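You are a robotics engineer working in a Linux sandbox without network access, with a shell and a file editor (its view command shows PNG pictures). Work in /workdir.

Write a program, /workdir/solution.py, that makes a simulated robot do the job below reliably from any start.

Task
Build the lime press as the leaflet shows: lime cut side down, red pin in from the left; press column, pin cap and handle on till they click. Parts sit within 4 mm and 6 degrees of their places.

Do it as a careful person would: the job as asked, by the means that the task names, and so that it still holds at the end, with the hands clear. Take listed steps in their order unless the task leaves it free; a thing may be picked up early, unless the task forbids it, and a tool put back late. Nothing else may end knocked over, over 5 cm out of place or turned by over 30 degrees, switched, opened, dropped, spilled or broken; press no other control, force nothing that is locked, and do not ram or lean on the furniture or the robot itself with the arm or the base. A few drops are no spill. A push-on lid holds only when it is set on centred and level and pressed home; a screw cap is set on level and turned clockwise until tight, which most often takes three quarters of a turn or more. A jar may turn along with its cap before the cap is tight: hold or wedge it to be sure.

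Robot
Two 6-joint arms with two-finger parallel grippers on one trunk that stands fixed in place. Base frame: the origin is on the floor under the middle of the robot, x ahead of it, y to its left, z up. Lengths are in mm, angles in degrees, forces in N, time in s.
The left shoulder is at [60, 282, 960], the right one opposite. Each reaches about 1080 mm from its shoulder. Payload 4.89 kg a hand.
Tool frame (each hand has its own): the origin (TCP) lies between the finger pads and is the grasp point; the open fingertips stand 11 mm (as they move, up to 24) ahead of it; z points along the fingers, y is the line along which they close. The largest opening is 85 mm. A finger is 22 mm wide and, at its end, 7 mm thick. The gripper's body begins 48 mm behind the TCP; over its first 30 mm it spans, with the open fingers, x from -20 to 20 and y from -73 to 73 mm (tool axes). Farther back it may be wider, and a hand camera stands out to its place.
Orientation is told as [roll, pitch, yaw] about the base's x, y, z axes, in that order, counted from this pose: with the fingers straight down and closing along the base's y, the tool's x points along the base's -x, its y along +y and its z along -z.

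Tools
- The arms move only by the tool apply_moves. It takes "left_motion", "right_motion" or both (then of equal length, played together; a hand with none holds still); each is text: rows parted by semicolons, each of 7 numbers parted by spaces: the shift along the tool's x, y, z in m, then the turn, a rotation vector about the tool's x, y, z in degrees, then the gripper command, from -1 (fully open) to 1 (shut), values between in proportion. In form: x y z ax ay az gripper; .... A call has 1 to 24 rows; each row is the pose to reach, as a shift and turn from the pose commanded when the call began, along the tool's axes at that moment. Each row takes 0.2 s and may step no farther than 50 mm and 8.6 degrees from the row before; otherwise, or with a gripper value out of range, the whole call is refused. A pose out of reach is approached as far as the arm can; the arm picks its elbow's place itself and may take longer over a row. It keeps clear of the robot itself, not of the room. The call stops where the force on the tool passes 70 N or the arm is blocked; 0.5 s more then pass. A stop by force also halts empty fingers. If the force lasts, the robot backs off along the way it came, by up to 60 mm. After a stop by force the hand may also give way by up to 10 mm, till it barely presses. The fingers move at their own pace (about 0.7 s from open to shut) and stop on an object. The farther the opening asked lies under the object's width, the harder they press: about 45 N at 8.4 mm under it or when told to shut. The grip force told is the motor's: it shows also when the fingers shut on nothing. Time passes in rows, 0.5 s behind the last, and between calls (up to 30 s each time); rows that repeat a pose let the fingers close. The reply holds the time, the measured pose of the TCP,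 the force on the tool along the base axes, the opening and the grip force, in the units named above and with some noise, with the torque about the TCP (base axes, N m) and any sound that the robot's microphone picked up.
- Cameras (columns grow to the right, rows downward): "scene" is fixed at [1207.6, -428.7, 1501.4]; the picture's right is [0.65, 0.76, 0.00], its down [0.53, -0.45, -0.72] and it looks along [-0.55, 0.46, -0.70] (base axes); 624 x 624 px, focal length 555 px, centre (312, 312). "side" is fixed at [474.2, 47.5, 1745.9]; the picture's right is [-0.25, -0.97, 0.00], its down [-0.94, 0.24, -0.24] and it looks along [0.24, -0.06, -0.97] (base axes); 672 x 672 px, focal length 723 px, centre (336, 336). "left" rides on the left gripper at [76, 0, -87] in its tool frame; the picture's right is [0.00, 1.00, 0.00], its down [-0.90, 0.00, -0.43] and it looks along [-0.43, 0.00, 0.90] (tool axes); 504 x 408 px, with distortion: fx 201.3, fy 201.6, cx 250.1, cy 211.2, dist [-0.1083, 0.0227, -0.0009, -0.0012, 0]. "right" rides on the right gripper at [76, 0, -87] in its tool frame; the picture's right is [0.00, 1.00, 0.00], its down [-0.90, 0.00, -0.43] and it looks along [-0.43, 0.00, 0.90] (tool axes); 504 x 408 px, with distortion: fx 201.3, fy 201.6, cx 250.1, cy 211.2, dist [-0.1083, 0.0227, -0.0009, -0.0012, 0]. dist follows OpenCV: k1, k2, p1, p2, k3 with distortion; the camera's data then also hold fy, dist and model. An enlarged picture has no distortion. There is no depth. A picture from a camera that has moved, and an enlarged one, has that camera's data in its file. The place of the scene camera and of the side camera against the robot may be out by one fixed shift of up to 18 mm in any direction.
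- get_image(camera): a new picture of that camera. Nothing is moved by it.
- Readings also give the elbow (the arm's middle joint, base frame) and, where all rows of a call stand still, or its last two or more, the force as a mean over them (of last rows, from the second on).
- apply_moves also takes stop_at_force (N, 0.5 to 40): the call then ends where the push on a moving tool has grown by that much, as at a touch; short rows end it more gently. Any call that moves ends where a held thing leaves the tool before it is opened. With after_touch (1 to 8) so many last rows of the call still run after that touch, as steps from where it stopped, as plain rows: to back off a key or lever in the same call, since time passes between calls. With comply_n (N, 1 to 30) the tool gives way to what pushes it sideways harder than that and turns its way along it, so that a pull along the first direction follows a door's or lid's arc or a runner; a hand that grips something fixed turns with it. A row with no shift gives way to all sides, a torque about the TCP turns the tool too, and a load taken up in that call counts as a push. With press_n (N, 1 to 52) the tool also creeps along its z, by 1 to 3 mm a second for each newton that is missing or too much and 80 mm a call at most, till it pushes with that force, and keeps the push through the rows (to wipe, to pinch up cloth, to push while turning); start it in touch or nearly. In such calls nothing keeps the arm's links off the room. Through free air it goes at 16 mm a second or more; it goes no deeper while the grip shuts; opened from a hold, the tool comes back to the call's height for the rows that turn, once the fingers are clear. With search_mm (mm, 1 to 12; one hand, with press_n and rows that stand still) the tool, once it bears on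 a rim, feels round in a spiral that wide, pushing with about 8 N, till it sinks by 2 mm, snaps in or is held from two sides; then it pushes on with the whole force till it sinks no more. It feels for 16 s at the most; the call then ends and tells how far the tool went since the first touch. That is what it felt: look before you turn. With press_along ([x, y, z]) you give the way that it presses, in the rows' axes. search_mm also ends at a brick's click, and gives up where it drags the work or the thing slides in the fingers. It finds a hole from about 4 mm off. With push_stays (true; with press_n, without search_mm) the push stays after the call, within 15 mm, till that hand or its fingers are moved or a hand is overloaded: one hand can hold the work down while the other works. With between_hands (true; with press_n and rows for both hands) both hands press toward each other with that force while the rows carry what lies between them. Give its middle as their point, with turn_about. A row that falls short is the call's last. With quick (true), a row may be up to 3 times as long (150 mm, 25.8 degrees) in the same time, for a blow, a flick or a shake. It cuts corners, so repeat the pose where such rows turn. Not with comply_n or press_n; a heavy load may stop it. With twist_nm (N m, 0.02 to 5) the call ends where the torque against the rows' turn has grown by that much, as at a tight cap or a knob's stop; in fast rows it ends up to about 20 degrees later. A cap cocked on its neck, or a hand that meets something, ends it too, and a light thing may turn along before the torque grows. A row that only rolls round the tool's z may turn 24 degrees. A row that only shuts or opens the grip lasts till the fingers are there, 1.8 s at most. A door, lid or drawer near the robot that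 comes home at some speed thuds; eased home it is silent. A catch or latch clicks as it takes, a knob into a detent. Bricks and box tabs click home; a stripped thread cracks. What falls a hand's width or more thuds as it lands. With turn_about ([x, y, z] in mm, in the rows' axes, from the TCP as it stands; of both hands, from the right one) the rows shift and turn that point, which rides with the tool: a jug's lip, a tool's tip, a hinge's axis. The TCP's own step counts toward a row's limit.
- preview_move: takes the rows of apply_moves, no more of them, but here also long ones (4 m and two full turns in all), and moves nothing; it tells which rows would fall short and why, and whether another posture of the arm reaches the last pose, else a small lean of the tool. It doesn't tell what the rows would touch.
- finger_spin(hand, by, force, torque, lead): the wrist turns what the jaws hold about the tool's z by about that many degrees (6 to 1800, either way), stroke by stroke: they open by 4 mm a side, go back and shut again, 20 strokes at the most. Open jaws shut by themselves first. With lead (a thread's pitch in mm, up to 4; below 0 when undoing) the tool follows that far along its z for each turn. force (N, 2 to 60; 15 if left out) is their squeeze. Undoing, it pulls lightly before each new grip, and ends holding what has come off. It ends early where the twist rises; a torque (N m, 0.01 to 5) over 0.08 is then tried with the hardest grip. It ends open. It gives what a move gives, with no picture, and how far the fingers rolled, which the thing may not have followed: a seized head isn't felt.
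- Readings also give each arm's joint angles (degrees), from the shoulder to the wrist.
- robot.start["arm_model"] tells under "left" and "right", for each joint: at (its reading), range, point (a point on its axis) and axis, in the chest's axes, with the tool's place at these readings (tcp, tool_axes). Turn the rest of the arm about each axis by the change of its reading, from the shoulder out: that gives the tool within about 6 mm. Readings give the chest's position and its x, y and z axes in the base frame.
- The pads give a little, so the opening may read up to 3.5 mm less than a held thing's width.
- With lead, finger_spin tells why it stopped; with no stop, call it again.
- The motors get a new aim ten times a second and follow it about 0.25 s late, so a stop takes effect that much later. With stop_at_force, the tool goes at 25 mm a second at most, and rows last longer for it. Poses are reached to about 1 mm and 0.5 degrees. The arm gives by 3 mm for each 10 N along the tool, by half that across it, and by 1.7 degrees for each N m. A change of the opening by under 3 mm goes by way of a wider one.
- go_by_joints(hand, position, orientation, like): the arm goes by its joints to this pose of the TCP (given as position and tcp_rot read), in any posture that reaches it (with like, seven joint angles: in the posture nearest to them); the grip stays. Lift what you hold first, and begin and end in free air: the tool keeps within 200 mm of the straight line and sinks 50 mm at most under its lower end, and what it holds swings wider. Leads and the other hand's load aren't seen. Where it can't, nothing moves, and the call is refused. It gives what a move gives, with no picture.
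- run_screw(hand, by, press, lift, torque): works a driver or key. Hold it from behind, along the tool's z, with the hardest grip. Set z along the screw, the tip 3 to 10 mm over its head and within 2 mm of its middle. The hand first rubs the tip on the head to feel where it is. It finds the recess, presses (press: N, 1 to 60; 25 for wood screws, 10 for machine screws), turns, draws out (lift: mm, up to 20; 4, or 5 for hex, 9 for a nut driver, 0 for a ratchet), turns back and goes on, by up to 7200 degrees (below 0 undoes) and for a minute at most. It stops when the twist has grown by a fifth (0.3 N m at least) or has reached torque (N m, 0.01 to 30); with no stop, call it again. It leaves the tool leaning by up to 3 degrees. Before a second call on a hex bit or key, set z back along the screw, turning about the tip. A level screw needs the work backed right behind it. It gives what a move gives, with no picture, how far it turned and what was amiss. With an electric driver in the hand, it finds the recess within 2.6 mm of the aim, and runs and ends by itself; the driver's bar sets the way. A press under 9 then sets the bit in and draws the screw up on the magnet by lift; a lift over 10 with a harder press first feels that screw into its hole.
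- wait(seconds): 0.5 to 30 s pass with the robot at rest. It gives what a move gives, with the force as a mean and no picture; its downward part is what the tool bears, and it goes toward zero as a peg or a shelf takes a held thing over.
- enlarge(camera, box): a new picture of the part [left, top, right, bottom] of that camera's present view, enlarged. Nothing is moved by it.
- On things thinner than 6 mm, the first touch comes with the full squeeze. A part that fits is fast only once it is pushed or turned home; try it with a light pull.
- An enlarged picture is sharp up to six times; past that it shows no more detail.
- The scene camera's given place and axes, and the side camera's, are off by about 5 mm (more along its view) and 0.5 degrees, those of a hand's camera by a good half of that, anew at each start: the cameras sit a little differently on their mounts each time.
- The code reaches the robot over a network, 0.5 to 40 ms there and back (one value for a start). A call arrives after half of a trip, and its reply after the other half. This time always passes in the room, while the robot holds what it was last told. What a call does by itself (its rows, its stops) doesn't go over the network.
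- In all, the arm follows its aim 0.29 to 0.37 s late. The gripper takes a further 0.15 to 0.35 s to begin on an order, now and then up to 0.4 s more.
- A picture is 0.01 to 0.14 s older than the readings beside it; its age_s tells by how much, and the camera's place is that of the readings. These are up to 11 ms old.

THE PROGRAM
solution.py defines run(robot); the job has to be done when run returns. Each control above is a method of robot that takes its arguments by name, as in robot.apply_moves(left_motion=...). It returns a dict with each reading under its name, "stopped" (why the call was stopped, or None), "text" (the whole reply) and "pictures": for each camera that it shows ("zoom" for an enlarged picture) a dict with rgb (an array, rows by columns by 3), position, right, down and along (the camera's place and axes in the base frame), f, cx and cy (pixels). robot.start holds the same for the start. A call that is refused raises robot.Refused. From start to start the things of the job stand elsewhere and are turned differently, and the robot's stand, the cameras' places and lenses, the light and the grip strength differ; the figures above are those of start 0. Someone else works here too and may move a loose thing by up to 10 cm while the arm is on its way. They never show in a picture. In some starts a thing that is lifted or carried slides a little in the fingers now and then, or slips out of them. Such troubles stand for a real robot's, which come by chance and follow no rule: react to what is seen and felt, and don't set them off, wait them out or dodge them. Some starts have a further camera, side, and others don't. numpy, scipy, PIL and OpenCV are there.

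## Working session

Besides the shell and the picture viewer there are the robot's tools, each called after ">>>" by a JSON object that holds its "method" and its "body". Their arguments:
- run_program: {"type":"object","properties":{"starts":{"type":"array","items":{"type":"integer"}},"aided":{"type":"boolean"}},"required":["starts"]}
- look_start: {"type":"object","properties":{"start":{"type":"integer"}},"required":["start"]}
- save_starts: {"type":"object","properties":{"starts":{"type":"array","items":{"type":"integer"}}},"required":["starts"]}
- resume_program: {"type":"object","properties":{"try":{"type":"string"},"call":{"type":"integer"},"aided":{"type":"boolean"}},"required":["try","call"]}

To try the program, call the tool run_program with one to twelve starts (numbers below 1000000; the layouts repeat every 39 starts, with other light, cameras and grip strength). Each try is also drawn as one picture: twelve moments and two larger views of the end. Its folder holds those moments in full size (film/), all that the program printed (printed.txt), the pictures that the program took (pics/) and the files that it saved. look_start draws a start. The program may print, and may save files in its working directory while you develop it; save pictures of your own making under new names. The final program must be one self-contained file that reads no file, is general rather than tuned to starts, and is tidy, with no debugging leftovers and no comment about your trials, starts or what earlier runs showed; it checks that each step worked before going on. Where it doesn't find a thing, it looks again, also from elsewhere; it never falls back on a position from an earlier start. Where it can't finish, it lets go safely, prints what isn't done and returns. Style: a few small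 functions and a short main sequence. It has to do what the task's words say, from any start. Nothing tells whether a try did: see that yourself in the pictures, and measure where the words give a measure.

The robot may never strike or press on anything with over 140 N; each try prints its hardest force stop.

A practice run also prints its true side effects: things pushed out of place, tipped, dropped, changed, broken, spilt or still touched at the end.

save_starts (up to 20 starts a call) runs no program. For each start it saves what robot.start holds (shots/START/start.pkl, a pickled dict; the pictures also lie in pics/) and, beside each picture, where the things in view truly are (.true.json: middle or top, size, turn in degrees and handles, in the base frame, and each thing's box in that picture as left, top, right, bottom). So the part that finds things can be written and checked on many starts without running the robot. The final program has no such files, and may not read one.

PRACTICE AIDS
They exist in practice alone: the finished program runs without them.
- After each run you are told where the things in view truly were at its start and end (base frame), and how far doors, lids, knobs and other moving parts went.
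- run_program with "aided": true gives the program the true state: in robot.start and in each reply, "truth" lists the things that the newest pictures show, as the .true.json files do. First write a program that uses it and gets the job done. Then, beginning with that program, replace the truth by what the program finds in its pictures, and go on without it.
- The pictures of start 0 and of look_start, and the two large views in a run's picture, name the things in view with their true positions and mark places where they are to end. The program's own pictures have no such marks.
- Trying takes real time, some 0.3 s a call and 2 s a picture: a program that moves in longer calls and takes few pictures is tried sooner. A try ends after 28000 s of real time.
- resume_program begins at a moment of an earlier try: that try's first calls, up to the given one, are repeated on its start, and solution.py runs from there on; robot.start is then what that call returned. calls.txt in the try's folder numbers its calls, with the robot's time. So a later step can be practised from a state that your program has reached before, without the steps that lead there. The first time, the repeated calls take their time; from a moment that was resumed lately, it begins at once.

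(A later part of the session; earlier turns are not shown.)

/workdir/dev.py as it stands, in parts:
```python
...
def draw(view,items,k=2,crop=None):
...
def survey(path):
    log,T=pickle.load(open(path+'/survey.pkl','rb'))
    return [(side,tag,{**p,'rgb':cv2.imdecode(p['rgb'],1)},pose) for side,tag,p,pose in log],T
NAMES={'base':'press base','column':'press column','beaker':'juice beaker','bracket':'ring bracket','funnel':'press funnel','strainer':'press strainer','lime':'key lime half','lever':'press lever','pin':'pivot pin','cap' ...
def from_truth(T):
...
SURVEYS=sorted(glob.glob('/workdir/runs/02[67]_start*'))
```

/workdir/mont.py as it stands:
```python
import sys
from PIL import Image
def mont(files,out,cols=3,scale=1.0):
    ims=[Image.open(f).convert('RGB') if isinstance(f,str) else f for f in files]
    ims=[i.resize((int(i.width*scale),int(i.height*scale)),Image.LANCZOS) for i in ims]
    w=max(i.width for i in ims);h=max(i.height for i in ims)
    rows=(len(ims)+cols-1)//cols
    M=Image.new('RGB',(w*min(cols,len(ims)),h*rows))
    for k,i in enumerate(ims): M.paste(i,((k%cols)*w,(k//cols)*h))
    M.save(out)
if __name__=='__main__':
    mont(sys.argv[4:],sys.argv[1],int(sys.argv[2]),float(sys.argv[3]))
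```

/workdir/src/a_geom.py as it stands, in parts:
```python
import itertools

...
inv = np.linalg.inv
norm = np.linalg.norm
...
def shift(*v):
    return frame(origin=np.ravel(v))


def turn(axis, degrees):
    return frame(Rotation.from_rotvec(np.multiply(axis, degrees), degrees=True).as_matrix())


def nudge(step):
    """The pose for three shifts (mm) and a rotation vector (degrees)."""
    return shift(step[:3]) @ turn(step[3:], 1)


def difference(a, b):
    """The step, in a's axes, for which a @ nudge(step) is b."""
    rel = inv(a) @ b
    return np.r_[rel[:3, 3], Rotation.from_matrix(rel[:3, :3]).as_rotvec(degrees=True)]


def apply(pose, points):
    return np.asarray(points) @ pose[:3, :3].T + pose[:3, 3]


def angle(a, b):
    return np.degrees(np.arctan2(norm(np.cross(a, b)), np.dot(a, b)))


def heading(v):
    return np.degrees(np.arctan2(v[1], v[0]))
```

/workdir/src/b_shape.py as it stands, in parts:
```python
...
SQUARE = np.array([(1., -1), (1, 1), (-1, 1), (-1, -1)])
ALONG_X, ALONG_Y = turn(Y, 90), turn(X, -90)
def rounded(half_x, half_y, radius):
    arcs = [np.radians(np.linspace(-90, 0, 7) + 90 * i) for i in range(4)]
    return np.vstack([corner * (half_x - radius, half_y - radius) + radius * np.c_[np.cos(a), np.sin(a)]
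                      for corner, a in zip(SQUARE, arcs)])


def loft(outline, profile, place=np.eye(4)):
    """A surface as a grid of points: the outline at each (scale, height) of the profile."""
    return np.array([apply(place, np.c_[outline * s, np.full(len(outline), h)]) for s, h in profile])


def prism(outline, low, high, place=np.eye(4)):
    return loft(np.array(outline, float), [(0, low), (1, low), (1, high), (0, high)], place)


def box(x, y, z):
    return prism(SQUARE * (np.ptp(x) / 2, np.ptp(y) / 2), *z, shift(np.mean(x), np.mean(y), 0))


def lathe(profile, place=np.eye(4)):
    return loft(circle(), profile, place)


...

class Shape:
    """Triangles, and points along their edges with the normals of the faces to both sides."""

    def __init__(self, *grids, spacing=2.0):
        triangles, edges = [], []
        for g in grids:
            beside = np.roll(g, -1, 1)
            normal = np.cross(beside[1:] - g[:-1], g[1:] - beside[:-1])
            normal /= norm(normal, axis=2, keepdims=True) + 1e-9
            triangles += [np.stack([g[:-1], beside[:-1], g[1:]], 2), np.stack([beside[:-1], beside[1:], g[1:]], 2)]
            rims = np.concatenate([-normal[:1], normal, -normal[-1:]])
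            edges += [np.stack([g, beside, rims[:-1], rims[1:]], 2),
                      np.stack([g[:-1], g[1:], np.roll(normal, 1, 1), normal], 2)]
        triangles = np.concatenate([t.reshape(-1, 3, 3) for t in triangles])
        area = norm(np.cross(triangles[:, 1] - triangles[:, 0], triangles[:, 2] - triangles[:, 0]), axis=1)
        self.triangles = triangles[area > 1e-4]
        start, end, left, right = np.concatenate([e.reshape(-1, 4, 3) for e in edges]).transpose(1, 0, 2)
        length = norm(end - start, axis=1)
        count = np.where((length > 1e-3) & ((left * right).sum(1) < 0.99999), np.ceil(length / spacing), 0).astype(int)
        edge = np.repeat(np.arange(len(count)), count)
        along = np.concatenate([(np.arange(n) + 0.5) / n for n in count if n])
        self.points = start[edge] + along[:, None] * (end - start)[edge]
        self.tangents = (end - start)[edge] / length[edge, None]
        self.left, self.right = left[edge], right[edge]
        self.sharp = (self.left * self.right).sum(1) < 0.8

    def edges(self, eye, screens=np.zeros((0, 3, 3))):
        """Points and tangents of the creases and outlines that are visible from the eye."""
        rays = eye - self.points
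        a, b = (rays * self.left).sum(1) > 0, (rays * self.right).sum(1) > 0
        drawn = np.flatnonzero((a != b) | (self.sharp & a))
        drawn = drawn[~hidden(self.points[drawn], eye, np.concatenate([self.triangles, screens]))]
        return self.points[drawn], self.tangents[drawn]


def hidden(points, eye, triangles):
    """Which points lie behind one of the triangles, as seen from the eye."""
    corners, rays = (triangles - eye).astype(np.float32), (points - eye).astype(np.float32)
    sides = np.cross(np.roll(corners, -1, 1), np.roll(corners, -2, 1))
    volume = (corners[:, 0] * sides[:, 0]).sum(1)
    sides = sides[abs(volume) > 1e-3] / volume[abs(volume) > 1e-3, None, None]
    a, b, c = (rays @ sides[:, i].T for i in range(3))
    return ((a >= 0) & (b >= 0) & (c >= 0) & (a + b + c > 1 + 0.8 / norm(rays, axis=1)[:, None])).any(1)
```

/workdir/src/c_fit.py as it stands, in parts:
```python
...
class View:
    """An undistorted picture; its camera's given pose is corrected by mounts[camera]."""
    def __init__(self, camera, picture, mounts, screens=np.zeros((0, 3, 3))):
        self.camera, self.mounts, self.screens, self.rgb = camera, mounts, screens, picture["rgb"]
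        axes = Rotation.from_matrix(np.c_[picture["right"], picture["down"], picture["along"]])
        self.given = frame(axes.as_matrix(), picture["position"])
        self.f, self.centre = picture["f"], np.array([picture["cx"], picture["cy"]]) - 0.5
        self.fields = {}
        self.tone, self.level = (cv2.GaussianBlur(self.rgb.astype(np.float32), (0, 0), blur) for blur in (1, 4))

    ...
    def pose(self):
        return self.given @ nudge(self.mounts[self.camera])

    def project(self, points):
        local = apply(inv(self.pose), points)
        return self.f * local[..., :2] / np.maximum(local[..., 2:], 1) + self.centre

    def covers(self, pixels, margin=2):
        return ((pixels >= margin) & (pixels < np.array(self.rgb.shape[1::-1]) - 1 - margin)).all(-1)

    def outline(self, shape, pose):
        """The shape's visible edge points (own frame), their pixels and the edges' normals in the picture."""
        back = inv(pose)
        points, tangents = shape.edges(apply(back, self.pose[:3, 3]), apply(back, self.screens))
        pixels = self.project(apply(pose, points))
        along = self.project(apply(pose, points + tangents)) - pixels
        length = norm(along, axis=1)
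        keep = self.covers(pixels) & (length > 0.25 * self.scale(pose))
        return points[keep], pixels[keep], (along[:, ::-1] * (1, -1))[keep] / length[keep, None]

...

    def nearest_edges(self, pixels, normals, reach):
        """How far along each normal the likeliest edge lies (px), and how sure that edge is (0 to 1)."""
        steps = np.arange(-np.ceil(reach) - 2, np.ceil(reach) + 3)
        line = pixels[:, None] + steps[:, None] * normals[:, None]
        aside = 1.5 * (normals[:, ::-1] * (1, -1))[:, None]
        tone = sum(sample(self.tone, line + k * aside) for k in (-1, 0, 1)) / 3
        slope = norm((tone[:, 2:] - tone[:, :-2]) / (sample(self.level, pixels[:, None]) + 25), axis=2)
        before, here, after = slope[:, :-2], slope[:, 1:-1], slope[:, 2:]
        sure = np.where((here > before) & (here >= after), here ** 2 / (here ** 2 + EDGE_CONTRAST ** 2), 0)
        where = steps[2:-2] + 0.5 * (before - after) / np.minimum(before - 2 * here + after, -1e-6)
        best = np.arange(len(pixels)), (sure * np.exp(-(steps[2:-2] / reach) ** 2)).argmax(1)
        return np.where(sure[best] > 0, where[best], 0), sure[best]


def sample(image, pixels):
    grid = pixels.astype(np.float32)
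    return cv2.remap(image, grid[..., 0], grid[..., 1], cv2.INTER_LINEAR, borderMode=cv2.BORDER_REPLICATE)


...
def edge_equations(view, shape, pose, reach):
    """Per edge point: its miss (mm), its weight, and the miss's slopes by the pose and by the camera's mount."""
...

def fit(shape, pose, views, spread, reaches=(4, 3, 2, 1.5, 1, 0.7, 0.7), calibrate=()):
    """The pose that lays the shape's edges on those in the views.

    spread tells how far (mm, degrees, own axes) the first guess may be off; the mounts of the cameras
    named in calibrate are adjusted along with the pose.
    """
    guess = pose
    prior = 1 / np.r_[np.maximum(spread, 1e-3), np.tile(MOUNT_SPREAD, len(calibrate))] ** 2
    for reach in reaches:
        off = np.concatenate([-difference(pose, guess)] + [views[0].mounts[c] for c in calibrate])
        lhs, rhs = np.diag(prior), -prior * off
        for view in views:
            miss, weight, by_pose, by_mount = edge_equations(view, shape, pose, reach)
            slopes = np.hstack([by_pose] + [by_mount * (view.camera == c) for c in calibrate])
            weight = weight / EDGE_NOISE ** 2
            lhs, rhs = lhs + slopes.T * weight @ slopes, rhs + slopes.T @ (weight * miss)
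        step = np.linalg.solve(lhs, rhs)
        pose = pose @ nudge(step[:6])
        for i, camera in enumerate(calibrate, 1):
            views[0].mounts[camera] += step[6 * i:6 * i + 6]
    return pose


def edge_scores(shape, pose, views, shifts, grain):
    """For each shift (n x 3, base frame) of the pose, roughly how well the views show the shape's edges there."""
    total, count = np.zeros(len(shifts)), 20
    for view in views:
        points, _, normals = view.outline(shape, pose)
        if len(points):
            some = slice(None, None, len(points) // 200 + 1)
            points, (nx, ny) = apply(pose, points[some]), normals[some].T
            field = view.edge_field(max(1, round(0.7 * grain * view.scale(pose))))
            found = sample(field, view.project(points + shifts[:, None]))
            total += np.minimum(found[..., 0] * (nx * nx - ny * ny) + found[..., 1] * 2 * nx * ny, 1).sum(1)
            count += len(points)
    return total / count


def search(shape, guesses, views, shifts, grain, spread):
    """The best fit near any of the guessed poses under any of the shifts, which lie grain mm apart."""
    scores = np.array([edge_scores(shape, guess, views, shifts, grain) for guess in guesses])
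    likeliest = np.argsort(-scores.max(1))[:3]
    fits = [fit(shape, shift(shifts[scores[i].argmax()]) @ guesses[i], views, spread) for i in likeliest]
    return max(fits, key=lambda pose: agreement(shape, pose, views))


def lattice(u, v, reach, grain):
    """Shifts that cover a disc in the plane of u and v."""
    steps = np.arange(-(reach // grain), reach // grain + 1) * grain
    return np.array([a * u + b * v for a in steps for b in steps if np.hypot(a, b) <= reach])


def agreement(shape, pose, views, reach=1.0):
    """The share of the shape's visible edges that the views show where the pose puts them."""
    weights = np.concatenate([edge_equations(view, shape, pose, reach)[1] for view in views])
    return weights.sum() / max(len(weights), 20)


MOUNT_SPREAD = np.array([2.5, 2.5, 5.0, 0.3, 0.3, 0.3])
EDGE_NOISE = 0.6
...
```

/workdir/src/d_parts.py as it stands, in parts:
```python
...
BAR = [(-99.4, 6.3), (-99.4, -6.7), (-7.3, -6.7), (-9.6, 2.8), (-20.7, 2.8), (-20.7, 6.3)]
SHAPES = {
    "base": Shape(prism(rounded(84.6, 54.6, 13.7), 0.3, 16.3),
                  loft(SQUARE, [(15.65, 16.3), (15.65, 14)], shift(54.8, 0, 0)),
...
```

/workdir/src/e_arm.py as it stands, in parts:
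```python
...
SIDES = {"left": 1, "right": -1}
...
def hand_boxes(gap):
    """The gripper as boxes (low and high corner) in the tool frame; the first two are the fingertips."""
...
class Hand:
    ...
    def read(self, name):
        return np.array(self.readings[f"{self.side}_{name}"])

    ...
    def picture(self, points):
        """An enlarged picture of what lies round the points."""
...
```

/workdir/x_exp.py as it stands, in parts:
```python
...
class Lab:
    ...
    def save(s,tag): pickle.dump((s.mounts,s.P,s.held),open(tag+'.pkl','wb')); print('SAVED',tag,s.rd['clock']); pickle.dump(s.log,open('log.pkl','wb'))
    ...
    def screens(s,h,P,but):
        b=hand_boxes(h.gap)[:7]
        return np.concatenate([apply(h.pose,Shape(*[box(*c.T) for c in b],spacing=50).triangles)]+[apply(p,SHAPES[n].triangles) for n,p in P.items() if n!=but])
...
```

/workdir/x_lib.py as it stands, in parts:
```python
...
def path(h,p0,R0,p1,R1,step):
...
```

```bash
cd /workdir && mkdir -p old && cp -r src old/src1 && python3 - <<'E'
s=open('src/b_shape.py').read()
s=s.replace('''    """Triangles, and points along their edges with the normals of the faces to both sides."""

    def __init__(self, *grids, spacing=2.0):
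        triangles, edges = [], []
''','''    """Triangles, points along their edges with the normals of the faces to both sides, and a cloud of points."""

    def __init__(self, *grids, spacing=2.0):
        self.grids, triangles, edges = grids, [], []
''')
s=s.replace('''        self.sharp = (self.left * self.right).sum(1) < 0.8
''','''        self.sharp = (self.left * self.right).sum(1) < 0.8
        cloud = np.vstack([self.points] + [scatter(t, 2 * spacing) for t in self.triangles])
        self.cloud = cloud[np.unique(cloud // (1.5 * spacing), axis=0, return_index=True)[1]]
''')
s=s.replace('''class Shape:''','''def scatter(triangle, spacing):
    a, b, c = triangle
    u, v = (g.reshape(-1, 1) for g in np.meshgrid(*[np.arange(0, 1, spacing / norm(p - a)) for p in (b, c)]))
    return (a + u * (b - a) + v * (c - a))[(u + v).ravel() <= 1]


class Shape:''')
open('src/b_shape.py','w').write(s)

s=open('src/c_fit.py').read()
a=s.index('def fit(shape'); b=s.index('def edge_scores')
s=s[:a]+'''def fit_together(shapes, guesses, spreads, views, reaches, cameras=()):
    """The poses that lay the shapes' edges on those in their views; the cameras' mounts are adjusted too.

    A spread tells how far (mm, degrees, own axes) the guess may be off.
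    """
    poses, mounts = list(guesses), views[0][0].mounts
    prior = 1 / np.maximum(np.concatenate([*spreads, *[MOUNT_SPREAD] * len(cameras)]), 1e-3) ** 2
    for reach in reaches:
        off = np.concatenate([-difference(*pair) for pair in zip(poses, guesses)] + [mounts[c] for c in cameras])
        lhs, rhs = np.diag(prior), -prior * off
        for i, shape in enumerate(shapes):
            for view in views[i]:
                miss, weight, by_pose, by_mount = edge_equations(view, shape, poses[i], reach)
                slopes = np.hstack([by_pose * (i == k) for k in range(len(shapes))]
                                   + [by_mount * (view.camera == c) for c in cameras])
                weighted = slopes.T * weight / EDGE_NOISE ** 2
                lhs, rhs = lhs + weighted @ slopes, rhs + weighted @ miss
        steps = np.linalg.solve(lhs, rhs).reshape(-1, 6)
        poses = [pose @ nudge(step) for pose, step in zip(poses, steps)]
        for camera, step in zip(cameras, steps[len(shapes):]):
            mounts[camera] += step
    return poses


def fit(shape, guess, views, spread, reaches=(4, 3, 2, 1.5, 1, 0.7, 0.7)):
    return fit_together([shape], [guess], [spread], [views], reaches)[0]


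'''+s[b:]
s=s.replace('''    def nearest_edges(self''','''    def coloured(self, colour):
        """Where the picture shows that colour, judged against the wood of the table."""
        if colour not in self.fields:
            logs = np.log(self.tone + 4)
            chroma = logs[..., 1:] - logs[..., :1] - WOOD
            wood = chroma[norm(chroma, axis=2) < 0.17]
            chroma -= np.median(wood, 0) if len(wood) > 5000 else 0
            self.fields[colour] = COLOURS[colour](chroma[..., 0], chroma[..., 1]).astype(np.float32)
        return self.fields[colour]

    def nearest_edges(self''')
s+='''WOOD = np.array([-0.3, -0.74])
COLOURS = {  # by the logarithms of green over red and of blue over red, less the wood's
    "wood": lambda g, b: (abs(g) < 0.08) & (abs(b) < 0.2),
    "beige": lambda g, b: (abs(g - 0.145) < 0.075) & (abs(b - 0.31) < 0.14),
    "grey": lambda g, b: (abs(g - 0.27) < 0.14) & (b > 0.47),
    "green": lambda g, b: g > 0.42,
    "yellow": lambda g, b: (abs(g) < 0.25) & (b < -0.55),
    "red": lambda g, b: 0.4 * b - g > 0.28,
    "brown": lambda g, b: abs(0.4 * b - g - 0.2) < 0.12,
}
'''
open('src/c_fit.py','w').write(s)

s=open('src/d_parts.py').read()
s=s.replace('''SHAPES = {
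''','''TRAY = [loft(rounded(130, 100, 12), [(1, 0), (1, 15)]), loft(rounded(124, 94, 7), [(1, 15), (1, 5), (0, 5)])]
SHAPES = {
    "leaflet": Shape(prism([(-96, 0), (0, -265), (96, 0)], -210, 210, ALONG_Y), spacing=8),
    "left tray": Shape(*TRAY, lathe([(29.8, 5), (29.8, 27.5), (26.5, 27.5), (26.5, 5)], shift(68, 42, 0)),
                       loft(SQUARE, [(19, 5), (19, 17), (16, 17), (16, 5)], shift(68, -42, 0)), spacing=4),
    "right tray": Shape(*TRAY, spacing=4),
''')
open('src/d_parts.py','w').write(s)
E
cat > src/f_find.py <<'E'


# ---------------------------------------------------------------- finding things

class Looks(NamedTuple):
    colour: str
    heart: tuple  # a point in the midst of that colour
    radius: float  # how far round the heart the colour goes
    headings: range  # in which it may stand, as far as they look different
    spread: tuple  # how far a first guess may be off, in the thing's axes


ANY, ROUND, FLAT = range(0, 360, 10), range(1), (8, 8, 2, 0, 0, 8)
LOOKS = {
    "base": Looks("green", (0, 0, 14), 110, ANY, (8, 8, 10, 0, 0, 8)),
    "leaflet": Looks("grey", (-90, 0, 12), 230, range(-40, 41, 5), FLAT),
    "left tray": Looks("beige", (-20, -15, 5), 200, range(0, 360, 6), FLAT),
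    "right tray": Looks("beige", (0, -30, 5), 200, range(-90, 90, 6), FLAT),
    "bracket": Looks("green", (-32, 0, 9), 90, ANY, FLAT),
    "lever": Looks("green", (-70, 0, -3), 85, ANY, (8, 8, 2, 0, 2, 8)),
    "lime": Looks("green", (0, 0, 12), 30, ROUND, (8, 8, 2, 0, 0, 0)),
    "funnel": Looks("yellow", (0, 0, 20), 40, ROUND, (8, 8, 4, 10, 10, 0)),
    "pin": Looks("red", (0, 7, 0), 13, ANY, FLAT),
    "handle": Looks("brown", (-35, 0, 0), 40, ANY, FLAT),
    "beaker": Looks("grey", (0, 0, 30), 50, ROUND, (8, 8, 2, 0, 0, 0)),
    "strainer": Looks("grey", (0, 0, 10), 30, ROUND, (8, 8, 2, 0, 0, 0)),
    "column": Looks("grey", (0, 0, 138), 20, range(0, 180, 10), FLAT),
    "cap": Looks("grey", (0, -8, 0), 20, range(0, 360, 15), FLAT),
}


def resting(name):
    """The poses in which the thing may rest, with its heart over the origin."""
    looks = LOOKS[name]
    poses = [turn(Z, a) for a in looks.headings]
    if name == "funnel":
        poses += [turn(Z, a) @ turn(Y, 30) for a in range(0, 360, 30)]
    return [shift(*-apply(pose, looks.heart)[:2], -apply(pose, SHAPES[name].points)[:, 2].min()) @ pose for pose in poses]


def unclaimed(view, colour, known):
    """The view's patches of that colour that no known thing accounts for."""
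    mask = view.coloured(colour).copy()
    for name, pose in known.items():
        if LOOKS[name].colour == colour or name == "leaflet":
            pixels = view.project(apply(pose, SHAPES[name].points)).clip(-5000, 5000)
            cv2.fillConvexPoly(mask, cv2.convexHull(pixels.astype(np.int32)), 0)
    return cv2.GaussianBlur(mask, (0, 0), 1.5)


def colour_scores(points, shifts, views, masks):
    """For each shift, the share of the points that fall on the masks."""
    total, count = 0, 0.3 * len(points)
    for view, mask in zip(views, masks):
        pixels = view.project(points + shifts[:, None])
        inside = view.covers(pixels)
        total, count = total + (sample(mask, pixels) * inside).sum(1), count + inside.sum(1)
    return total / count


def candidates(name, views, spots, known, most=4):
    """The likeliest places of the thing by its colour, each as a few poses."""
    looks, cloud, poses = LOOKS[name], SHAPES[name].cloud, resting(name)
    masks = [unclaimed(view, looks.colour, known) for view in views]
    at_heart = colour_scores(apply(poses[0], [looks.heart]), spots, views, masks)
    spots = spots[np.argsort(-at_heart)[:1500 if looks.radius > 100 else 400]]
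    marks = cloud[norm(cloud - looks.heart, axis=1) < looks.radius]
    marks = marks[::len(marks) // 80 + 1]
    scores = np.array([colour_scores(apply(pose, marks), spots, views, masks) for pose in poses])
    enough = max(0.1, 0.6 * scores.max())
    for _ in range(most):
        spot = spots[scores.max(0).argmax()]
        near = norm(spots - spot, axis=1) < max(25, 0.5 * looks.radius)
        if scores.max() < enough:
            break
        best = scores[:, near].max(1)
        yield [shift(spots[near][scores[i, near].argmax()]) @ poses[i] for i in np.flatnonzero(best > 0.8 * best.max())]
        scores[:, near] = 0


def find(name, views, spots, known):
    """Where on the spots (points of the table) the views show the thing, or None."""
    shape, looks, found = SHAPES[name], LOOKS[name], []
    for guesses in candidates(name, views, spots, known):
        heart = apply(guesses[0], looks.heart)
        near = sorted((v for v in views if v.covers(v.project(heart), 10)), key=lambda v: norm(v.pose[:3, 3] - heart))
        if near:
            pose = search(shape, guesses, near[:4], lattice(X, Y, 12, 3), 3, looks.spread)
            found.append((agreement(shape, pose, near[:4], 2), pose))
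    score, pose = max(found, key=lambda pair: pair[0], default=(0, None))
    DEBUG.append([round(f[0],2) for f in found])
    return pose if score > 0.2 else None
DEBUG=[]

def spots_within(xs, ys, heights, grain=7):
    return np.array(list(itertools.product(np.arange(*xs, grain), np.arange(*ys, grain), heights)))
E
sed -i 's/^import itertools$/import itertools\nfrom typing import NamedTuple/' src/a_geom.py
cat > t7.py <<'E'
import time,sys
t0=time.time()
from dev import *
print('load',time.time()-t0)
def test(path,drawit=False):
    log,T=survey(path); P=from_truth(T); M={'left':np.zeros(6),'right':np.zeros(6)}
    V=[View(s,p,M) for s,t,p,_ in log[:8]]; K={}; out=path[-8:]+'\n'
    for n in LOOKS:
        t0=time.time()
        if n=='base': spots=spots_within((400,1100),(-300,300),range(680,821,20),15)
        else:
            z=K['base'][2,3]; b=K['base'][:3,3]
            if n=='leaflet': spots=spots_within((b[0]+80,b[0]+450),(-300,300),[z],10)
            elif 'tray' in n: s=1 if n[0]=='l' else -1; spots=spots_within((b[0]-200,b[0]+200),sorted((b[1]+s*100,b[1]+s*350)),[z],8)
            else:
                m=(K['left tray']+K['right tray'])[:3,3]/2; spots=spots_within((m[0]-190,m[0]+260),(m[1]-500,m[1]+500),[z+2.5])
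        p=find(n,V,spots,K)
        if p is None: out+=f' {n}: NONE {DEBUG[-1]}'; continue
        K[n]=p
        if n in P:
            d=p[:3,3]-P[n][:3,3]; a=(heading(p[:3,0])-heading(P[n][:3,0])); per={'column':180,'right tray':180}.get(n,360); a=(a+per/2)%per-per/2
            if LOOKS[n].headings==ROUND: a=0
            if n=='funnel': d=apply(p,(0,0,16))-apply(P[n],(0,0,16)); a=angle(p[:3,2],Z)-T[NAMES[n]]['tilt']
            bad=norm(d)>9 or abs(a)>7
            if bad or drawit: out+=f' {n}{"!!" if bad else ""}: {d.round()} {a:.0f} {DEBUG[-1]} {time.time()-t0:.1f}s\n'
            else: out+=f' {n[:3]} {max(DEBUG[-1]):.2f}'
    if drawit:
        for i,v in enumerate(V): draw(v,[(SHAPES[n],p) for n,p in K.items()],k=1).save(f'v/tmp{i}.png')
    return out
if len(sys.argv)>1: print(test([p for p in SURVEYS if p.endswith('t'+sys.argv[1])][0],True))
else:
    from multiprocessing import Pool
    for o in Pool(2).imap(test,SURVEYS): print(o)
E
OMP_NUM_THREADS=1 python3 t7.py 69
```

```text
load 1.9672527313232422
_start69
 base: [ 6.  1. -6.] -0 [np.float64(0.5), np.float64(0.25), np.float64(0.23), np.float64(0.16)] 11.7s
 leaflet!!: [   6. -133.   -1.] -1 [np.float64(0.3), np.float64(0.23), np.float64(0.23), np.float64(0.53)] 5.0s
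 left tray: [-3.  1. -5.] 0 [np.float64(0.42), np.float64(0.16), np.float64(0.15), np.float64(0.16)] 16.5s
 right tray: [ 3.  1. -5.] -0 [np.float64(0.47), np.float64(0.15), np.float64(0.11), np.float64(0.16)] 7.0s
 bracket: [-3.  2. -2.] -0 [np.float64(0.48), np.float64(0.22)] 3.2s
 lever!!: [  6.  -0. -10.] 0 [np.float64(0.43), np.float64(0.41), np.float64(0.2)] 5.8s
 lime: [ 5. -1. -5.] 0 [np.float64(0.6)] 0.2s
 funnel: [ 6. -2. -4.] -1 [np.float64(0.35), np.float64(0.26)] 3.4s
 pin: [ 6.  1. -6.] -4 [np.float64(0.39)] 2.1s
 handle!!: [-64.   1.  -3.] 180 [np.float64(0.42), np.float64(0.5), np.float64(0.24), np.float64(0.14)] 3.2s
 beaker: [ 4. -0. -3.] 0 [np.float64(0.54), np.float64(0.1), np.float64(0.1), np.float64(0.09)] 0.6s
 strainer: [ 3. -0. -5.] 0 [np.float64(0.38), np.float64(0.12), np.float64(0.14), np.float64(0.09)] 0.7s
 column: NONE [np.float64(0.12), np.float64(0.11), np.float64(0.12)] cap!!: [340. 338.   1.] 110 [np.float64(0.29), np.float64(0.22), np.float64(0.21), np.float64(0.13)] 3.1s
```

```bash
cd /workdir && python3 - <<'E'
s=open('src/b_shape.py').read()
s=s.replace('''    def edges(self, eye, screens=np.zeros((0, 3, 3))):
        """Points and tangents of the creases and outlines that are visible from the eye."""
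        rays = eye - self.points
        a, b = (rays * self.left).sum(1) > 0, (rays * self.right).sum(1) > 0
        drawn = np.flatnonzero((a != b) | (self.sharp & a))
        drawn = drawn[~hidden(self.points[drawn], eye, np.concatenate([self.triangles, screens]))]
        return self.points[drawn], self.tangents[drawn]
''','''    def edges(self, eye, screens, most):
        """At most so many points, with tangents, on the creases and outlines that are visible from the eye."""
        rays = eye - self.points
        a, b = (rays * self.left).sum(1) > 0, (rays * self.right).sum(1) > 0
        drawn = np.flatnonzero((a != b) | (self.sharp & a))
        drawn = drawn[::len(drawn) // most + 1]
        drawn = drawn[~hidden(self.points[drawn], eye, np.concatenate([self.triangles, screens]))]
        return self.points[drawn], self.tangents[drawn]
''')
s=s.replace('''    sides = np.cross(np.roll(corners, -1, 1), np.roll(corners, -2, 1))
    volume = (corners[:, 0] * sides[:, 0]).sum(1)
''','''    u, v = corners[:, [1, 2, 0]], corners[:, [2, 0, 1]]
    sides = u[..., [1, 2, 0]] * v[..., [2, 0, 1]] - u[..., [2, 0, 1]] * v[..., [1, 2, 0]]
    volume = (corners[:, 0] * sides[:, 0]).sum(1)
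''')
s=s.replace('''    return ((a >= 0) & (b >= 0) & (c >= 0) & (a + b + c > 1 + 0.8 / norm(rays, axis=1)[:, None])).any(1)''','''    nearness = np.where((a >= 0) & (b >= 0) & (c >= 0), a + b + c, 0).max(1, initial=0)
    return nearness > 1 + 0.8 / norm(rays, axis=1)''')
open('src/b_shape.py','w').write(s)
s=open('src/c_fit.py').read()
s=s.replace('''    def outline(self, shape, pose):
        """The shape's visible edge points (own frame), their pixels and the edges' normals in the picture."""
        back = inv(pose)
        points, tangents = shape.edges(apply(back, self.pose[:3, 3]), apply(back, self.screens))
''','''    def outline(self, shape, pose, most=1200):
        """The shape's visible edge points (own frame), their pixels and the edges' normals in the picture."""
        back, key = inv(pose), (shape, most)
        if key not in self.edges or (abs(back @ self.edges[key][0] - np.eye(4)) > (0.03, 0.03, 0.03, 2)).any():
            self.edges[key] = pose, shape.edges(apply(back, self.pose[:3, 3]), apply(back, self.screens), most)
        points, tangents = self.edges[key][1]
''')
s=s.replace("self.fields = {}\n","self.fields, self.edges, self.corrected = {}, {}, {}\n")
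s=s.replace('''        return self.given @ nudge(self.mounts[self.camera])
''','''        mount = tuple(self.mounts[self.camera])
        if mount not in self.corrected:
            self.corrected[mount] = self.given @ nudge(mount)
        return self.corrected[mount]
''')
s=s.replace('''        points, _, normals = view.outline(shape, pose)
        if len(points):
            some = slice(None, None, len(points) // 200 + 1)
            points, (nx, ny) = apply(pose, points[some]), normals[some].T
''','''        points, _, normals = view.outline(shape, pose, 200)
        if len(points):
            points, (nx, ny) = apply(pose, points), normals.T
''')
open('src/c_fit.py','w').write(s)
s=open('src/f_find.py').read()
s=s.replace("enough = max(0.1, 0.6 * scores.max())","enough = max(0.1, scores.max() * (0.9 if looks.radius > 60 else 0.5))")
s=s.replace('''        yield [shift(spots[near][scores[i, near].argmax()]) @ poses[i] for i in np.flatnonzero(best > 0.8 * best.max())]
''','''        likely = np.flatnonzero(best > 0.85 * best.max())
        yield best.max(), [shift(spots[near][scores[i, near].argmax()]) @ poses[i] for i in likely]
''')
s=s.replace('each as a few poses."""','each as a score and a few poses."""')
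s=s.replace("for guesses in candidates","for colour, guesses in candidates")
s=s.replace("found.append((agreement(shape, pose, near[:4], 2), pose))","found.append((agreement(shape, pose, near[:4], 2) * colour ** 0.5, pose))")
s=s.replace("round(f[0],2)","round(float(f[0]),2)").replace("score > 0.2","score > 0.1")
open('src/f_find.py','w').write(s)
s=open('t7.py').read()
s=s.replace("        K[n]=p\n","""        K[n]=p
        if n=='lever':
            ns=[k for k in('base','bracket','lever','left tray','right tray') if k in K]
            K.update(zip(ns,fit_together([SHAPES[k] for k in ns],[K[k] for k in ns],[(4,4,4,0,0,2)]*len(ns),[V]*len(ns),(6,4,3,2,2),SIDES)))
            if drawit: print(M)
""")
s=s.replace("per={'column':180,'right tray':180}","per={'column':180,'right tray':180,'cap':180,'handle':180}").replace("d=p[:3,3]-P[n][:3,3];","d=apply(p,LOOKS[n].heart)-apply(P[n],LOOKS[n].heart);").replace("(0,-30,5)","(0,0,5)")
open('t7.py','w').write(s)
E
sed -i 's/"beige", (0, -30, 5)/"beige", (0, 0, 5)/' src/f_find.py
OMP_NUM_THREADS=1 python3 -m cProfile -s tottime t7.py 69 | head -42 | cut -c1-150
```

```text
load 3.549731492996216
{'left': array([-2.33,  1.11, -7.48, -0.22,  0.32,  0.08]), 'right': array([ 0.71,  0.2 , -6.36, -0.02,  0.16, -0.12])}
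_start69
 base: [ 6.  1. -6.] -0 [0.45, 0.22] 9.0s
 leaflet!!: [ 93. -21.  -7.] 0 [0.26, 0.2] 3.8s
 left tray: [ 0.  1. -7.] 0 [0.3] 11.1s
 right tray: [-2.  1. -5.] -0 [0.3] 5.6s
 bracket: [-3.  2. -2.] -0 [0.38] 1.9s
 lever!!: [  7.  -1. -12.] 0 [0.36] 3.5s
 lime: [3. 1. 1.] 0 [0.41] 0.2s
 funnel: [-3.  2.  4.] -3 [0.33, 0.19, 0.17, 0.13] 3.9s
 pin!!: [4. 0. 3.] -10 [0.25] 1.9s
 handle: [3. 2. 3.] -0 [0.32, 0.16, 0.16, 0.14] 2.8s
 beaker: [2. 2. 4.] 0 [0.08, 0.4, 0.07, 0.07] 0.5s
 strainer: [0. 2. 3.] 0 [0.28, 0.1, 0.1, 0.06] 0.6s
 column!!: [255. -99.  -0.] -39 [0.15, 0.12, 0.08, 0.12] 2.1s
 cap!!: [347. 349.   1.] -72 [0.24, 0.17, 0.14, 0.07] 2.7s

         2506233 function calls (2489885 primitive calls) in 55.510 seconds

   Ordered by: internal time

   ncalls  tottime  percall  cumtime  percall filename:lineno(function)
    11428    8.735    0.001   17.786    0.002 c_fit.py:22(project)
    33901    8.461    0.000    8.474    0.000 a_geom.py:48(apply)
    38395    6.661    0.000    6.661    0.000 {method 'reduce' of 'numpy.ufunc' objects}
    12142    5.425    0.000    5.425    0.000 {remap}
      359    5.035    0.014   33.966    0.095 f_find.py:51(colour_scores)
     6560    2.611    0.000    7.601    0.001 c_fit.py:26(covers)
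     2129    2.167    0.001    3.554    0.002 b_shape.py:84(hidden)
       36    1.360    0.038    1.360    0.038 {method 'encode' of 'ImagingEncoder' objects}
     8516    0.987    0.000    0.987    0.000 b_shape.py:91(<genexpr>)
     1997    0.972    0.000    2.476    0.001 c_fit.py:68(nearest_edges)
      112    0.855    0.008    1.473    0.013 c_fit.py:58(coloured)
    24105    0.741    0.000    1.427    0.000 _linalg.py:557(inv)
    50102    0.648    0.000    0.648    0.000 {method 'astype' of 'numpy.ndarray' objects}
     3416    0.526    0.000    6.881    0.002 c_fit.py:29(outline)
      758    0.471    0.001    0.471    0.001 {method 'read' of '_io.BufferedReader' objects}
    67/65    0.425    0.006    0.445    0.007 {built-in method _imp.create_dynamic}
     2129    0.372    0.000    4.217    0.002 b_shape.py:74(edges)
    20295    0.347    0.000    1.065    0.000 _linalg.py:2623(norm)
    22311    0.344    0.000    0.352    0.000 c_fit.py:15(pose)
```

```bash
cd /workdir && python3 - <<'E'
s=open('src/f_find.py').read()
a=s.index('def resting'); 
s=s[:a]+'''def resting(name):
    """The poses in which the thing may rest, with its heart over the origin."""
    looks, points = LOOKS[name], SHAPES[name].points
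    poses = [turn(Z, a) for a in looks.headings]
    if name == "funnel":
        poses += [turn(Z, a) @ turn(Y, 30) for a in range(0, 360, 30)]
    return [shift(*-apply(pose, looks.heart)[:2], -apply(pose, points)[:, 2].min()) @ pose for pose in poses]


def colour_map(views, colour, grid, known):
    """For each point of the grid, the share of the views that show the colour there, known things aside."""
    total, count = 0, 0.3
    for view in views:
        mask = view.coloured(colour).copy()
        claimed = [apply(pose, SHAPES[name].points) for name, pose in known.items()
                   if LOOKS[name].colour == colour or name == "leaflet"]
        for points in [*claimed, *view.screens[:HAND_TRIANGLES]]:
            cv2.fillConvexPoly(mask, cv2.convexHull(view.project(points).clip(-5000, 5000).astype(np.int32)), 0)
        pixels = view.project(grid)
        total, count = total + sample(mask, pixels) * view.covers(pixels), count + view.covers(pixels)
    return total / count


def stencil(marks):
    """Weights that add up a map under the marks and take off some of what lies round them."""
    cells = np.round(marks[:, :2] / GRAIN).astype(int)
    half = abs(cells).max() + 4
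    under = np.zeros((2 * half + 1,) * 2, np.float32)
    under[tuple((cells + half).T)] = 1
    under = cv2.morphologyEx(under, cv2.MORPH_CLOSE, np.ones((4, 4)))
    around = cv2.dilate(under, np.ones((9, 9))) - cv2.dilate(under, np.ones((3, 3)))
    return under / under.sum() - 0.7 * around / around.sum()


def candidates(name, views, area, floor, known):
    """The likeliest places of the thing by its colour, each as a score and a few poses."""
    looks, cloud, poses = LOOKS[name], SHAPES[name].cloud, resting(name)
    marks = cloud[(abs(cloud - looks.heart) < (looks.radius, looks.radius, 25)).all(1)]
    axes = [np.arange(low - looks.radius, high + looks.radius, GRAIN) for low, high in area]
    spots = np.stack(np.meshgrid(*axes, [floor], indexing="ij"), -1)[:, :, 0]
    shown = colour_map(views, looks.colour, spots + Z * apply(poses[0], looks.heart)[2], known).astype(np.float32)
    scores = np.array([cv2.filter2D(shown, -1, stencil(apply(pose, marks))) for pose in poses])
    within = ((spots[..., :2] > np.min(area, 1)) & (spots[..., :2] < np.max(area, 1))).all(2)
    spots, scores = spots[within], scores[:, within]
    enough = max(0.07, scores.max() * (0.8 if looks.radius > 60 else 0.4))
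    for _ in range(4):
        near = norm(spots - spots[scores.max(0).argmax()], axis=1) < max(25, 0.5 * looks.radius)
        best = scores[:, near].max(1)
        if best.max() > enough:
            likely = np.flatnonzero(best > 0.8 * best.max())
            yield best.max(), [shift(spots[near][scores[i, near].argmax()]) @ poses[i] for i in likely]
        scores[:, near] = 0


def find(name, views, area, floors, known):
    """Where in the area (ranges of x and y), at about one of these heights, the views show the thing, or None."""
    shape, looks, found = SHAPES[name], LOOKS[name], []
    places = sorted((c for floor in floors for c in candidates(name, views, area, floor, known)), key=lambda c: -c[0])
    for colour, guesses in places[:4]:
        heart = apply(guesses[0], looks.heart)
        near = sorted((v for v in views if v.covers(v.project(heart), 10)), key=lambda v: norm(v.pose[:3, 3] - heart))
        if near and colour > 1.5 * max((score for score, _ in found), default=0) ** 2:
            pose = search(shape, guesses, near[:4], lattice(X, Y, 12, 3), 3, looks.spread)
            found.append((agreement(shape, pose, near[:4], 2) * colour ** 0.5, pose))
    score, pose = max(found, key=lambda pair: pair[0], default=(0, None))
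    DEBUG.append([(round(float(f[0]),2),round(float(c[0]),2)) for f,c in zip(found,places)])
    return pose if score > 0.1 else None
DEBUG=[]
GRAIN = 4
HAND_TRIANGLES = 96
'''
open('src/f_find.py','w').write(s)
s=open('src/b_shape.py').read()
s=s.replace('''        cloud = np.vstack([self.points] + [scatter(t, 2 * spacing) for t in self.triangles])
''','''        large = self.triangles[area[area > 1e-4] > (3 * spacing) ** 2]
        cloud = np.vstack([self.points] + [scatter(t, 1.5 * spacing) for t in large])
''')
open('src/b_shape.py','w').write(s)
s=open('t7.py').read()
s=s.replace("V=[View(s,p,M) for s,t,p,_ in log[:8]]","HS=Shape(*[box(*c.T) for c in hand_boxes(85)[:6]],spacing=50).triangles; V=[View(s,p,M,apply(q,HS)) for s,t,p,q in log[:8]]")
a=s.index("        if n=='base'"); b=s.index("        if p is None")
s=s[:a]+'''        if n=='base': area,fl=((400,1100),(-300,300)),range(680,821,20)
        else:
            z=K['base'][2,3]; b=K['base'][:3,3]; fl=[z]
            if n=='leaflet': area=((b[0]+80,b[0]+450),(-300,300))
            elif 'tray' in n: s=1 if n[0]=='l' else -1; area=((b[0]-200,b[0]+200),sorted((b[1]+s*100,b[1]+s*350)))
            else:
                m=(K['left tray']+K['right tray'])[:3,3]/2; area=((m[0]-190,m[0]+260),(m[1]-500,m[1]+500)); fl=[z+2.5]
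        p=find(n,V,area,fl,K)
'''+s[b:]
s=s.replace("max(DEBUG[-1]):.2f","max(DEBUG[-1])[0]:.2f").replace("bad=norm(d)>9","bad=norm(d)>12")
open('t7.py','w').write(s)
E
OMP_NUM_THREADS=1 python3 t7.py 69; OMP_NUM_THREADS=1 python3 t7.py
```

```text
load 1.5547564029693604
{'left': array([-1.58,  3.61, -3.27, -0.08,  0.19, -0.05]), 'right': array([ 0.5 ,  2.62, -3.83, -0.08,  0.16, -0.08])}
_start69
 base: [ 6.  1. -5.] -0 [(0.45, 0.83), (0.29, 0.77), (0.14, 0.69), (0.22, 0.68)] 4.7s
 leaflet: [ 8.  2. -5.] -1 [(0.17, 0.46), (0.11, 0.45), (0.26, 0.4)] 1.3s
 left tray!!: [37. 30. -6.] 180 [(0.31, 0.76)] 1.2s
 right tray: [ 5.  1. -5.] -0 [(0.32, 0.46)] 0.7s
 bracket: [-3.  2. -2.] -0 [(0.35, 0.53)] 0.6s
 lever: [-4. -1. -5.] 1 [(0.38, 0.7)] 1.9s
 lime: [ 7.  1. -1.] 0 [(0.47, 0.7)] 0.2s
 funnel: [1. 2. 2.] -3 [(0.32, 0.76), (0.14, 0.4), (0.13, 0.33)] 2.6s
 pin!!: [ 8. -0.  1.] -11 [(0.26, 0.45)] 0.9s
 handle: [8. 2. 2.] -0 [(0.33, 0.45), (0.12, 0.27), (0.11, 0.26), (0.09, 0.19)] 1.4s
 beaker: [6. 2. 2.] 0 [(0.42, 0.59), (0.12, 0.32)] 0.3s
 strainer: [ 5.  1. -0.] 0 [(0.33, 0.67), (0.13, 0.3), (0.09, 0.27)] 0.4s
 column: [-0. -0. -1.] 0 [(0.12, 0.67), (0.13, 0.66), (0.09, 0.62), (0.21, 0.59)] 1.3s
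 cap!!: [-92.  83.  -4.] 45 [(0.13, 0.39), (0.13, 0.38), (0.07, 0.29), (0.09, 0.28)] 1.6s

load 1.184769630432129
_start42
 bas 0.57 leaflet!!: [-100.   -2.    4.] 4 [(0.16, 0.25), (0.1, 0.22)] 1.0s
 lef 0.45 rig 0.42 bra 0.42 lev 0.36 lime: NONE [(0.05, 0.09)] funnel: NONE [] pin!!: [ 3.  1. 14.] 1 [(0.39, 0.55)] 1.2s
 han 0.52 beaker!!: [-1.  6. 15.] 0 [(0.4, 0.52), (0.24, 0.3), (0.1, 0.26), (0.28, 0.26)] 0.4s
 strainer!!: [ 2.  9. 13.] 0 [(0.29, 0.46), (0.06, 0.2)] 0.3s
 column!!: [ 5.  1. 13.] 3 [(0.16, 0.63), (0.08, 0.61), (0.24, 0.57), (0.1, 0.53)] 1.2s
 cap 0.45
_start50
 bas 0.45 leaflet!!: [  2. -41.  -0.] -1 [(0.12, 0.36), (0.29, 0.34), (0.18, 0.29)] 1.2s
 lef 0.41 rig 0.46 bra 0.42 lever!!: [-16.  -2.  -6.] 0 [(0.32, 0.63)] 2.2s
 lime!!: [-5. -4. 15.] 0 [(0.45, 0.66)] 0.2s
 fun 0.43 pin 0.38 handle!!: [-3. -6. 12.] 1 [(0.4, 0.61), (0.21, 0.41), (0.19, 0.36), (0.12, 0.24)] 2.3s
 bea 0.28 strainer!!: [-5. -5. 13.] 0 [(0.49, 0.63), (0.2, 0.6)] 0.3s
 col 0.26 cap!!: [ 75. -11.  -2.] -7 [(0.3, 0.68), (0.29, 0.41), (0.3, 0.3)] 1.5s

_start53
 bas 0.49 leaflet!!: [27. 12. -1.] 12 [(0.18, 0.5)] 0.8s
 lef 0.44 rig 0.37 bra 0.36 lev 0.41 lim 0.47 fun 0.42 pin 0.38 han 0.49 beaker!!: [ 40. 155.   1.] 0 [(0.24, 0.45), (0.1, 0.34), (0.11, 0.33), (0.09, 0.3)] 0.5s
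 strainer!!: [183. 177.  -0.] 0 [(0.13, 0.54), (0.09, 0.39), (0.13, 0.38), (0.11, 0.35)] 0.5s
 column!!: [-254.  447.    7.] -18 [(0.15, 0.65), (0.09, 0.61), (0.11, 0.55), (0.09, 0.55)] 1.0s
 cap!!: [333.  55.  -4.] 11 [(0.26, 0.71), (0.22, 0.69), (0.25, 0.54), (0.3, 0.46)] 1.4s

_start59
 bas 0.49 leaflet!!: [ 91. -18.   2.] -7 [(0.2, 0.54), (0.2, 0.48)] 1.0s
 lef 0.37 rig 0.39 bra 0.35 lev 0.42 lim 0.65 fun 0.37 pin 0.41 han 0.49 bea 0.40 str 0.43 column!!: [ 107. -546.   -1.] 79 [(0.14, 0.58), (0.09, 0.52), (0.12, 0.5), (0.12, 0.5)] 1.6s
 cap!!: [302. 360.   3.] -11 [(0.37, 0.66), (0.38, 0.66), (0.24, 0.6), (0.26, 0.56)] 1.6s

_start66
 bas 0.46 lef 0.45 rig 0.39 bra 0.42 lev 0.40 lim 0.61 fun 0.45 pin 0.40 han 0.57 bea 0.45 str 0.48 col 0.29 cap 0.50
_start69
 bas 0.45 lea 0.26 left tray!!: [37. 30. -6.] 180 [(0.31, 0.76)] 1.0s
 rig 0.32 bra 0.35 lev 0.38 lim 0.47 fun 0.32 pin!!: [ 8. -0.  1.] -11 [(0.26, 0.45)] 0.8s
 han 0.33 bea 0.42 str 0.33 col 0.21 cap!!: [-92.  83.  -4.] 45 [(0.13, 0.39), (0.13, 0.38), (0.07, 0.29), (0.09, 0.28)] 1.8s

start102
 bas 0.39 lea 0.23 lef 0.42 rig 0.41 bra 0.41 lev 0.41 lime!!: [ 2. -5. 11.] 0 [(0.69, 0.6)] 0.2s
 fun 0.37 pin 0.37 han 0.45 bea 0.26 str 0.38 col 0.31 cap 0.34
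start103
 bas 0.53 lea 0.30 lef 0.46 rig 0.39 bra 0.45 lev 0.38 lim 0.45 fun 0.43 pin 0.36 han 0.39 bea 0.35 str 0.37 col 0.48 cap 0.29
start109
 bas 0.50 lea 0.26 lef 0.33 rig 0.30 bra 0.38 lev 0.45 lim 0.70 fun 0.49 pin 0.34 han 0.45 bea 0.44 str 0.32 column!!: [-7. -9. -5.] -1 [(0.31, 0.77), (0.07, 0.4), (0.08, 0.37), (0.06, 0.35)] 0.9s
 cap 0.34
start110
 bas 0.53 lea 0.17 lef 0.46 rig 0.38 bra 0.34 lev 0.36 lim 0.40 funnel!!: [ 3. -0.  8.] -12 [(0.43, 0.7), (0.17, 0.33), (0.13, 0.29)] 2.5s
 pin 0.35 han 0.45 bea 0.42 str 0.33 column!!: [-209.  353.    9.] -59 [(0.1, 0.68), (0.14, 0.67), (0.14, 0.65), (0.07, 0.62)] 1.0s
 cap 0.29
start111
 bas 0.50 leaflet!!: [-101.    9.   -0.] -8 [(0.14, 0.28), (0.12, 0.27), (0.13, 0.22)] 1.1s
 lef 0.35 rig 0.43 bra 0.39 lev 0.43 lime!!: [-3.  4. 11.] 0 [(0.54, 0.72)] 0.2s
 funnel!!: [-6.  6. 15.] 1 [(0.36, 0.73), (0.2, 0.42), (0.15, 0.34), (0.15, 0.33)] 2.6s
 pin 0.37 han 0.49 beaker!!: [-294. -299.   12.] 0 [(0.13, 0.35), (0.09, 0.21), (0.11, 0.2), (0.06, 0.18)] 0.4s
 strainer!!: [174. 434.  12.] 0 [(0.12, 0.34), (0.09, 0.22)] 0.3s
 column!!: [-82. 363.  10.] 22 [(0.13, 0.51), (0.08, 0.44), (0.08, 0.38), (0.08, 0.38)] 0.8s
 cap 0.40
start116
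 bas 0.62 lea 0.16 lef 0.39 rig 0.41 bra 0.44 lev 0.37 lim 0.57 fun 0.56 pin 0.38 han 0.45 bea 0.43 str 0.47 column!!: [-240. -487.   13.] -9 [(0.14, 0.69), (0.12, 0.67), (0.14, 0.65), (0.13, 0.64)] 1.1s
 cap!!: [ 4. -2.  5.] 85 [(0.16, 0.43), (0.33, 0.41), (0.09, 0.38), (0.11, 0.36)] 1.5s

_start82
 bas 0.51 leaflet!!: [ 2. 78.  1.] -0 [(0.16, 0.41), (0.27, 0.38)] 0.8s
 lef 0.46 rig 0.32 bra 0.49 lev 0.36 lim 0.58 fun 0.33 pin 0.35 han 0.52 bea 0.36 str 0.37 column!!: [-264.  255.    6.] 31 [(0.18, 0.63), (0.08, 0.59), (0.09, 0.51), (0.08, 0.5)] 0.9s
 cap!!: [308. -92.  11.] -14 [(0.25, 0.73), (0.22, 0.6), (0.36, 0.48), (0.33, 0.45)] 1.8s

_start86
 bas 0.51 lea 0.34 lef 0.44 rig 0.48 bra 0.45 lev 0.46 lim 0.60 fun 0.42 pin 0.41 han 0.52 bea 0.50 str 0.40 col 0.39 cap 0.49
_start90
 bas 0.60 leaflet!!: [-110.   -3.   -1.] -5 [(0.13, 0.23), (0.08, 0.22)] 0.9s
 lef 0.42 rig 0.40 bra 0.35 lev 0.39 lime!!: [ 2.  1. 15.] 0 [(0.48, 0.52)] 0.3s
 funnel: NONE [(0.04, 0.1)] pin 0.36 handle!!: [ 3.  1. 14.] -0 [(0.5, 0.59)] 1.0s
 beaker!!: [ 1.  1. 17.] 0 [(0.42, 0.47), (0.16, 0.38)] 0.3s
 strainer!!: [ 1.  1. 15.] 0 [(0.37, 0.62), (0.11, 0.3)] 0.3s
 column!!: [ 4. -1. 12.] -0 [(0.15, 0.65), (0.07, 0.55), (0.33, 0.5), (0.09, 0.48)] 0.8s
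 cap!!: [ 3.  0. 13.] -5 [(0.4, 0.32), (0.2, 0.27)] 1.2s

_start97
 bas 0.43 leaflet!!: [-53.  34.  -6.] -5 [(0.21, 0.43), (0.19, 0.4)] 0.8s
 lef 0.45 rig 0.45 bra 0.45 lev 0.42 lime!!: [-6.  5. 11.] 0 [(0.5, 0.61)] 0.2s
 fun 0.49 pin 0.36 handle!!: [-5.  4. 11.] 1 [(0.49, 0.59), (0.19, 0.36)] 1.5s
 bea 0.39 str 0.26 column!!: [  3. 150.  15.] 54 [(0.08, 0.62), (0.13, 0.61), (0.12, 0.6), (0.09, 0.53)] 0.8s
 cap!!: [-5.  3. 11.] -1 [(0.18, 0.56), (0.32, 0.5), (0.34, 0.4), (0.24, 0.33)] 1.8s
```

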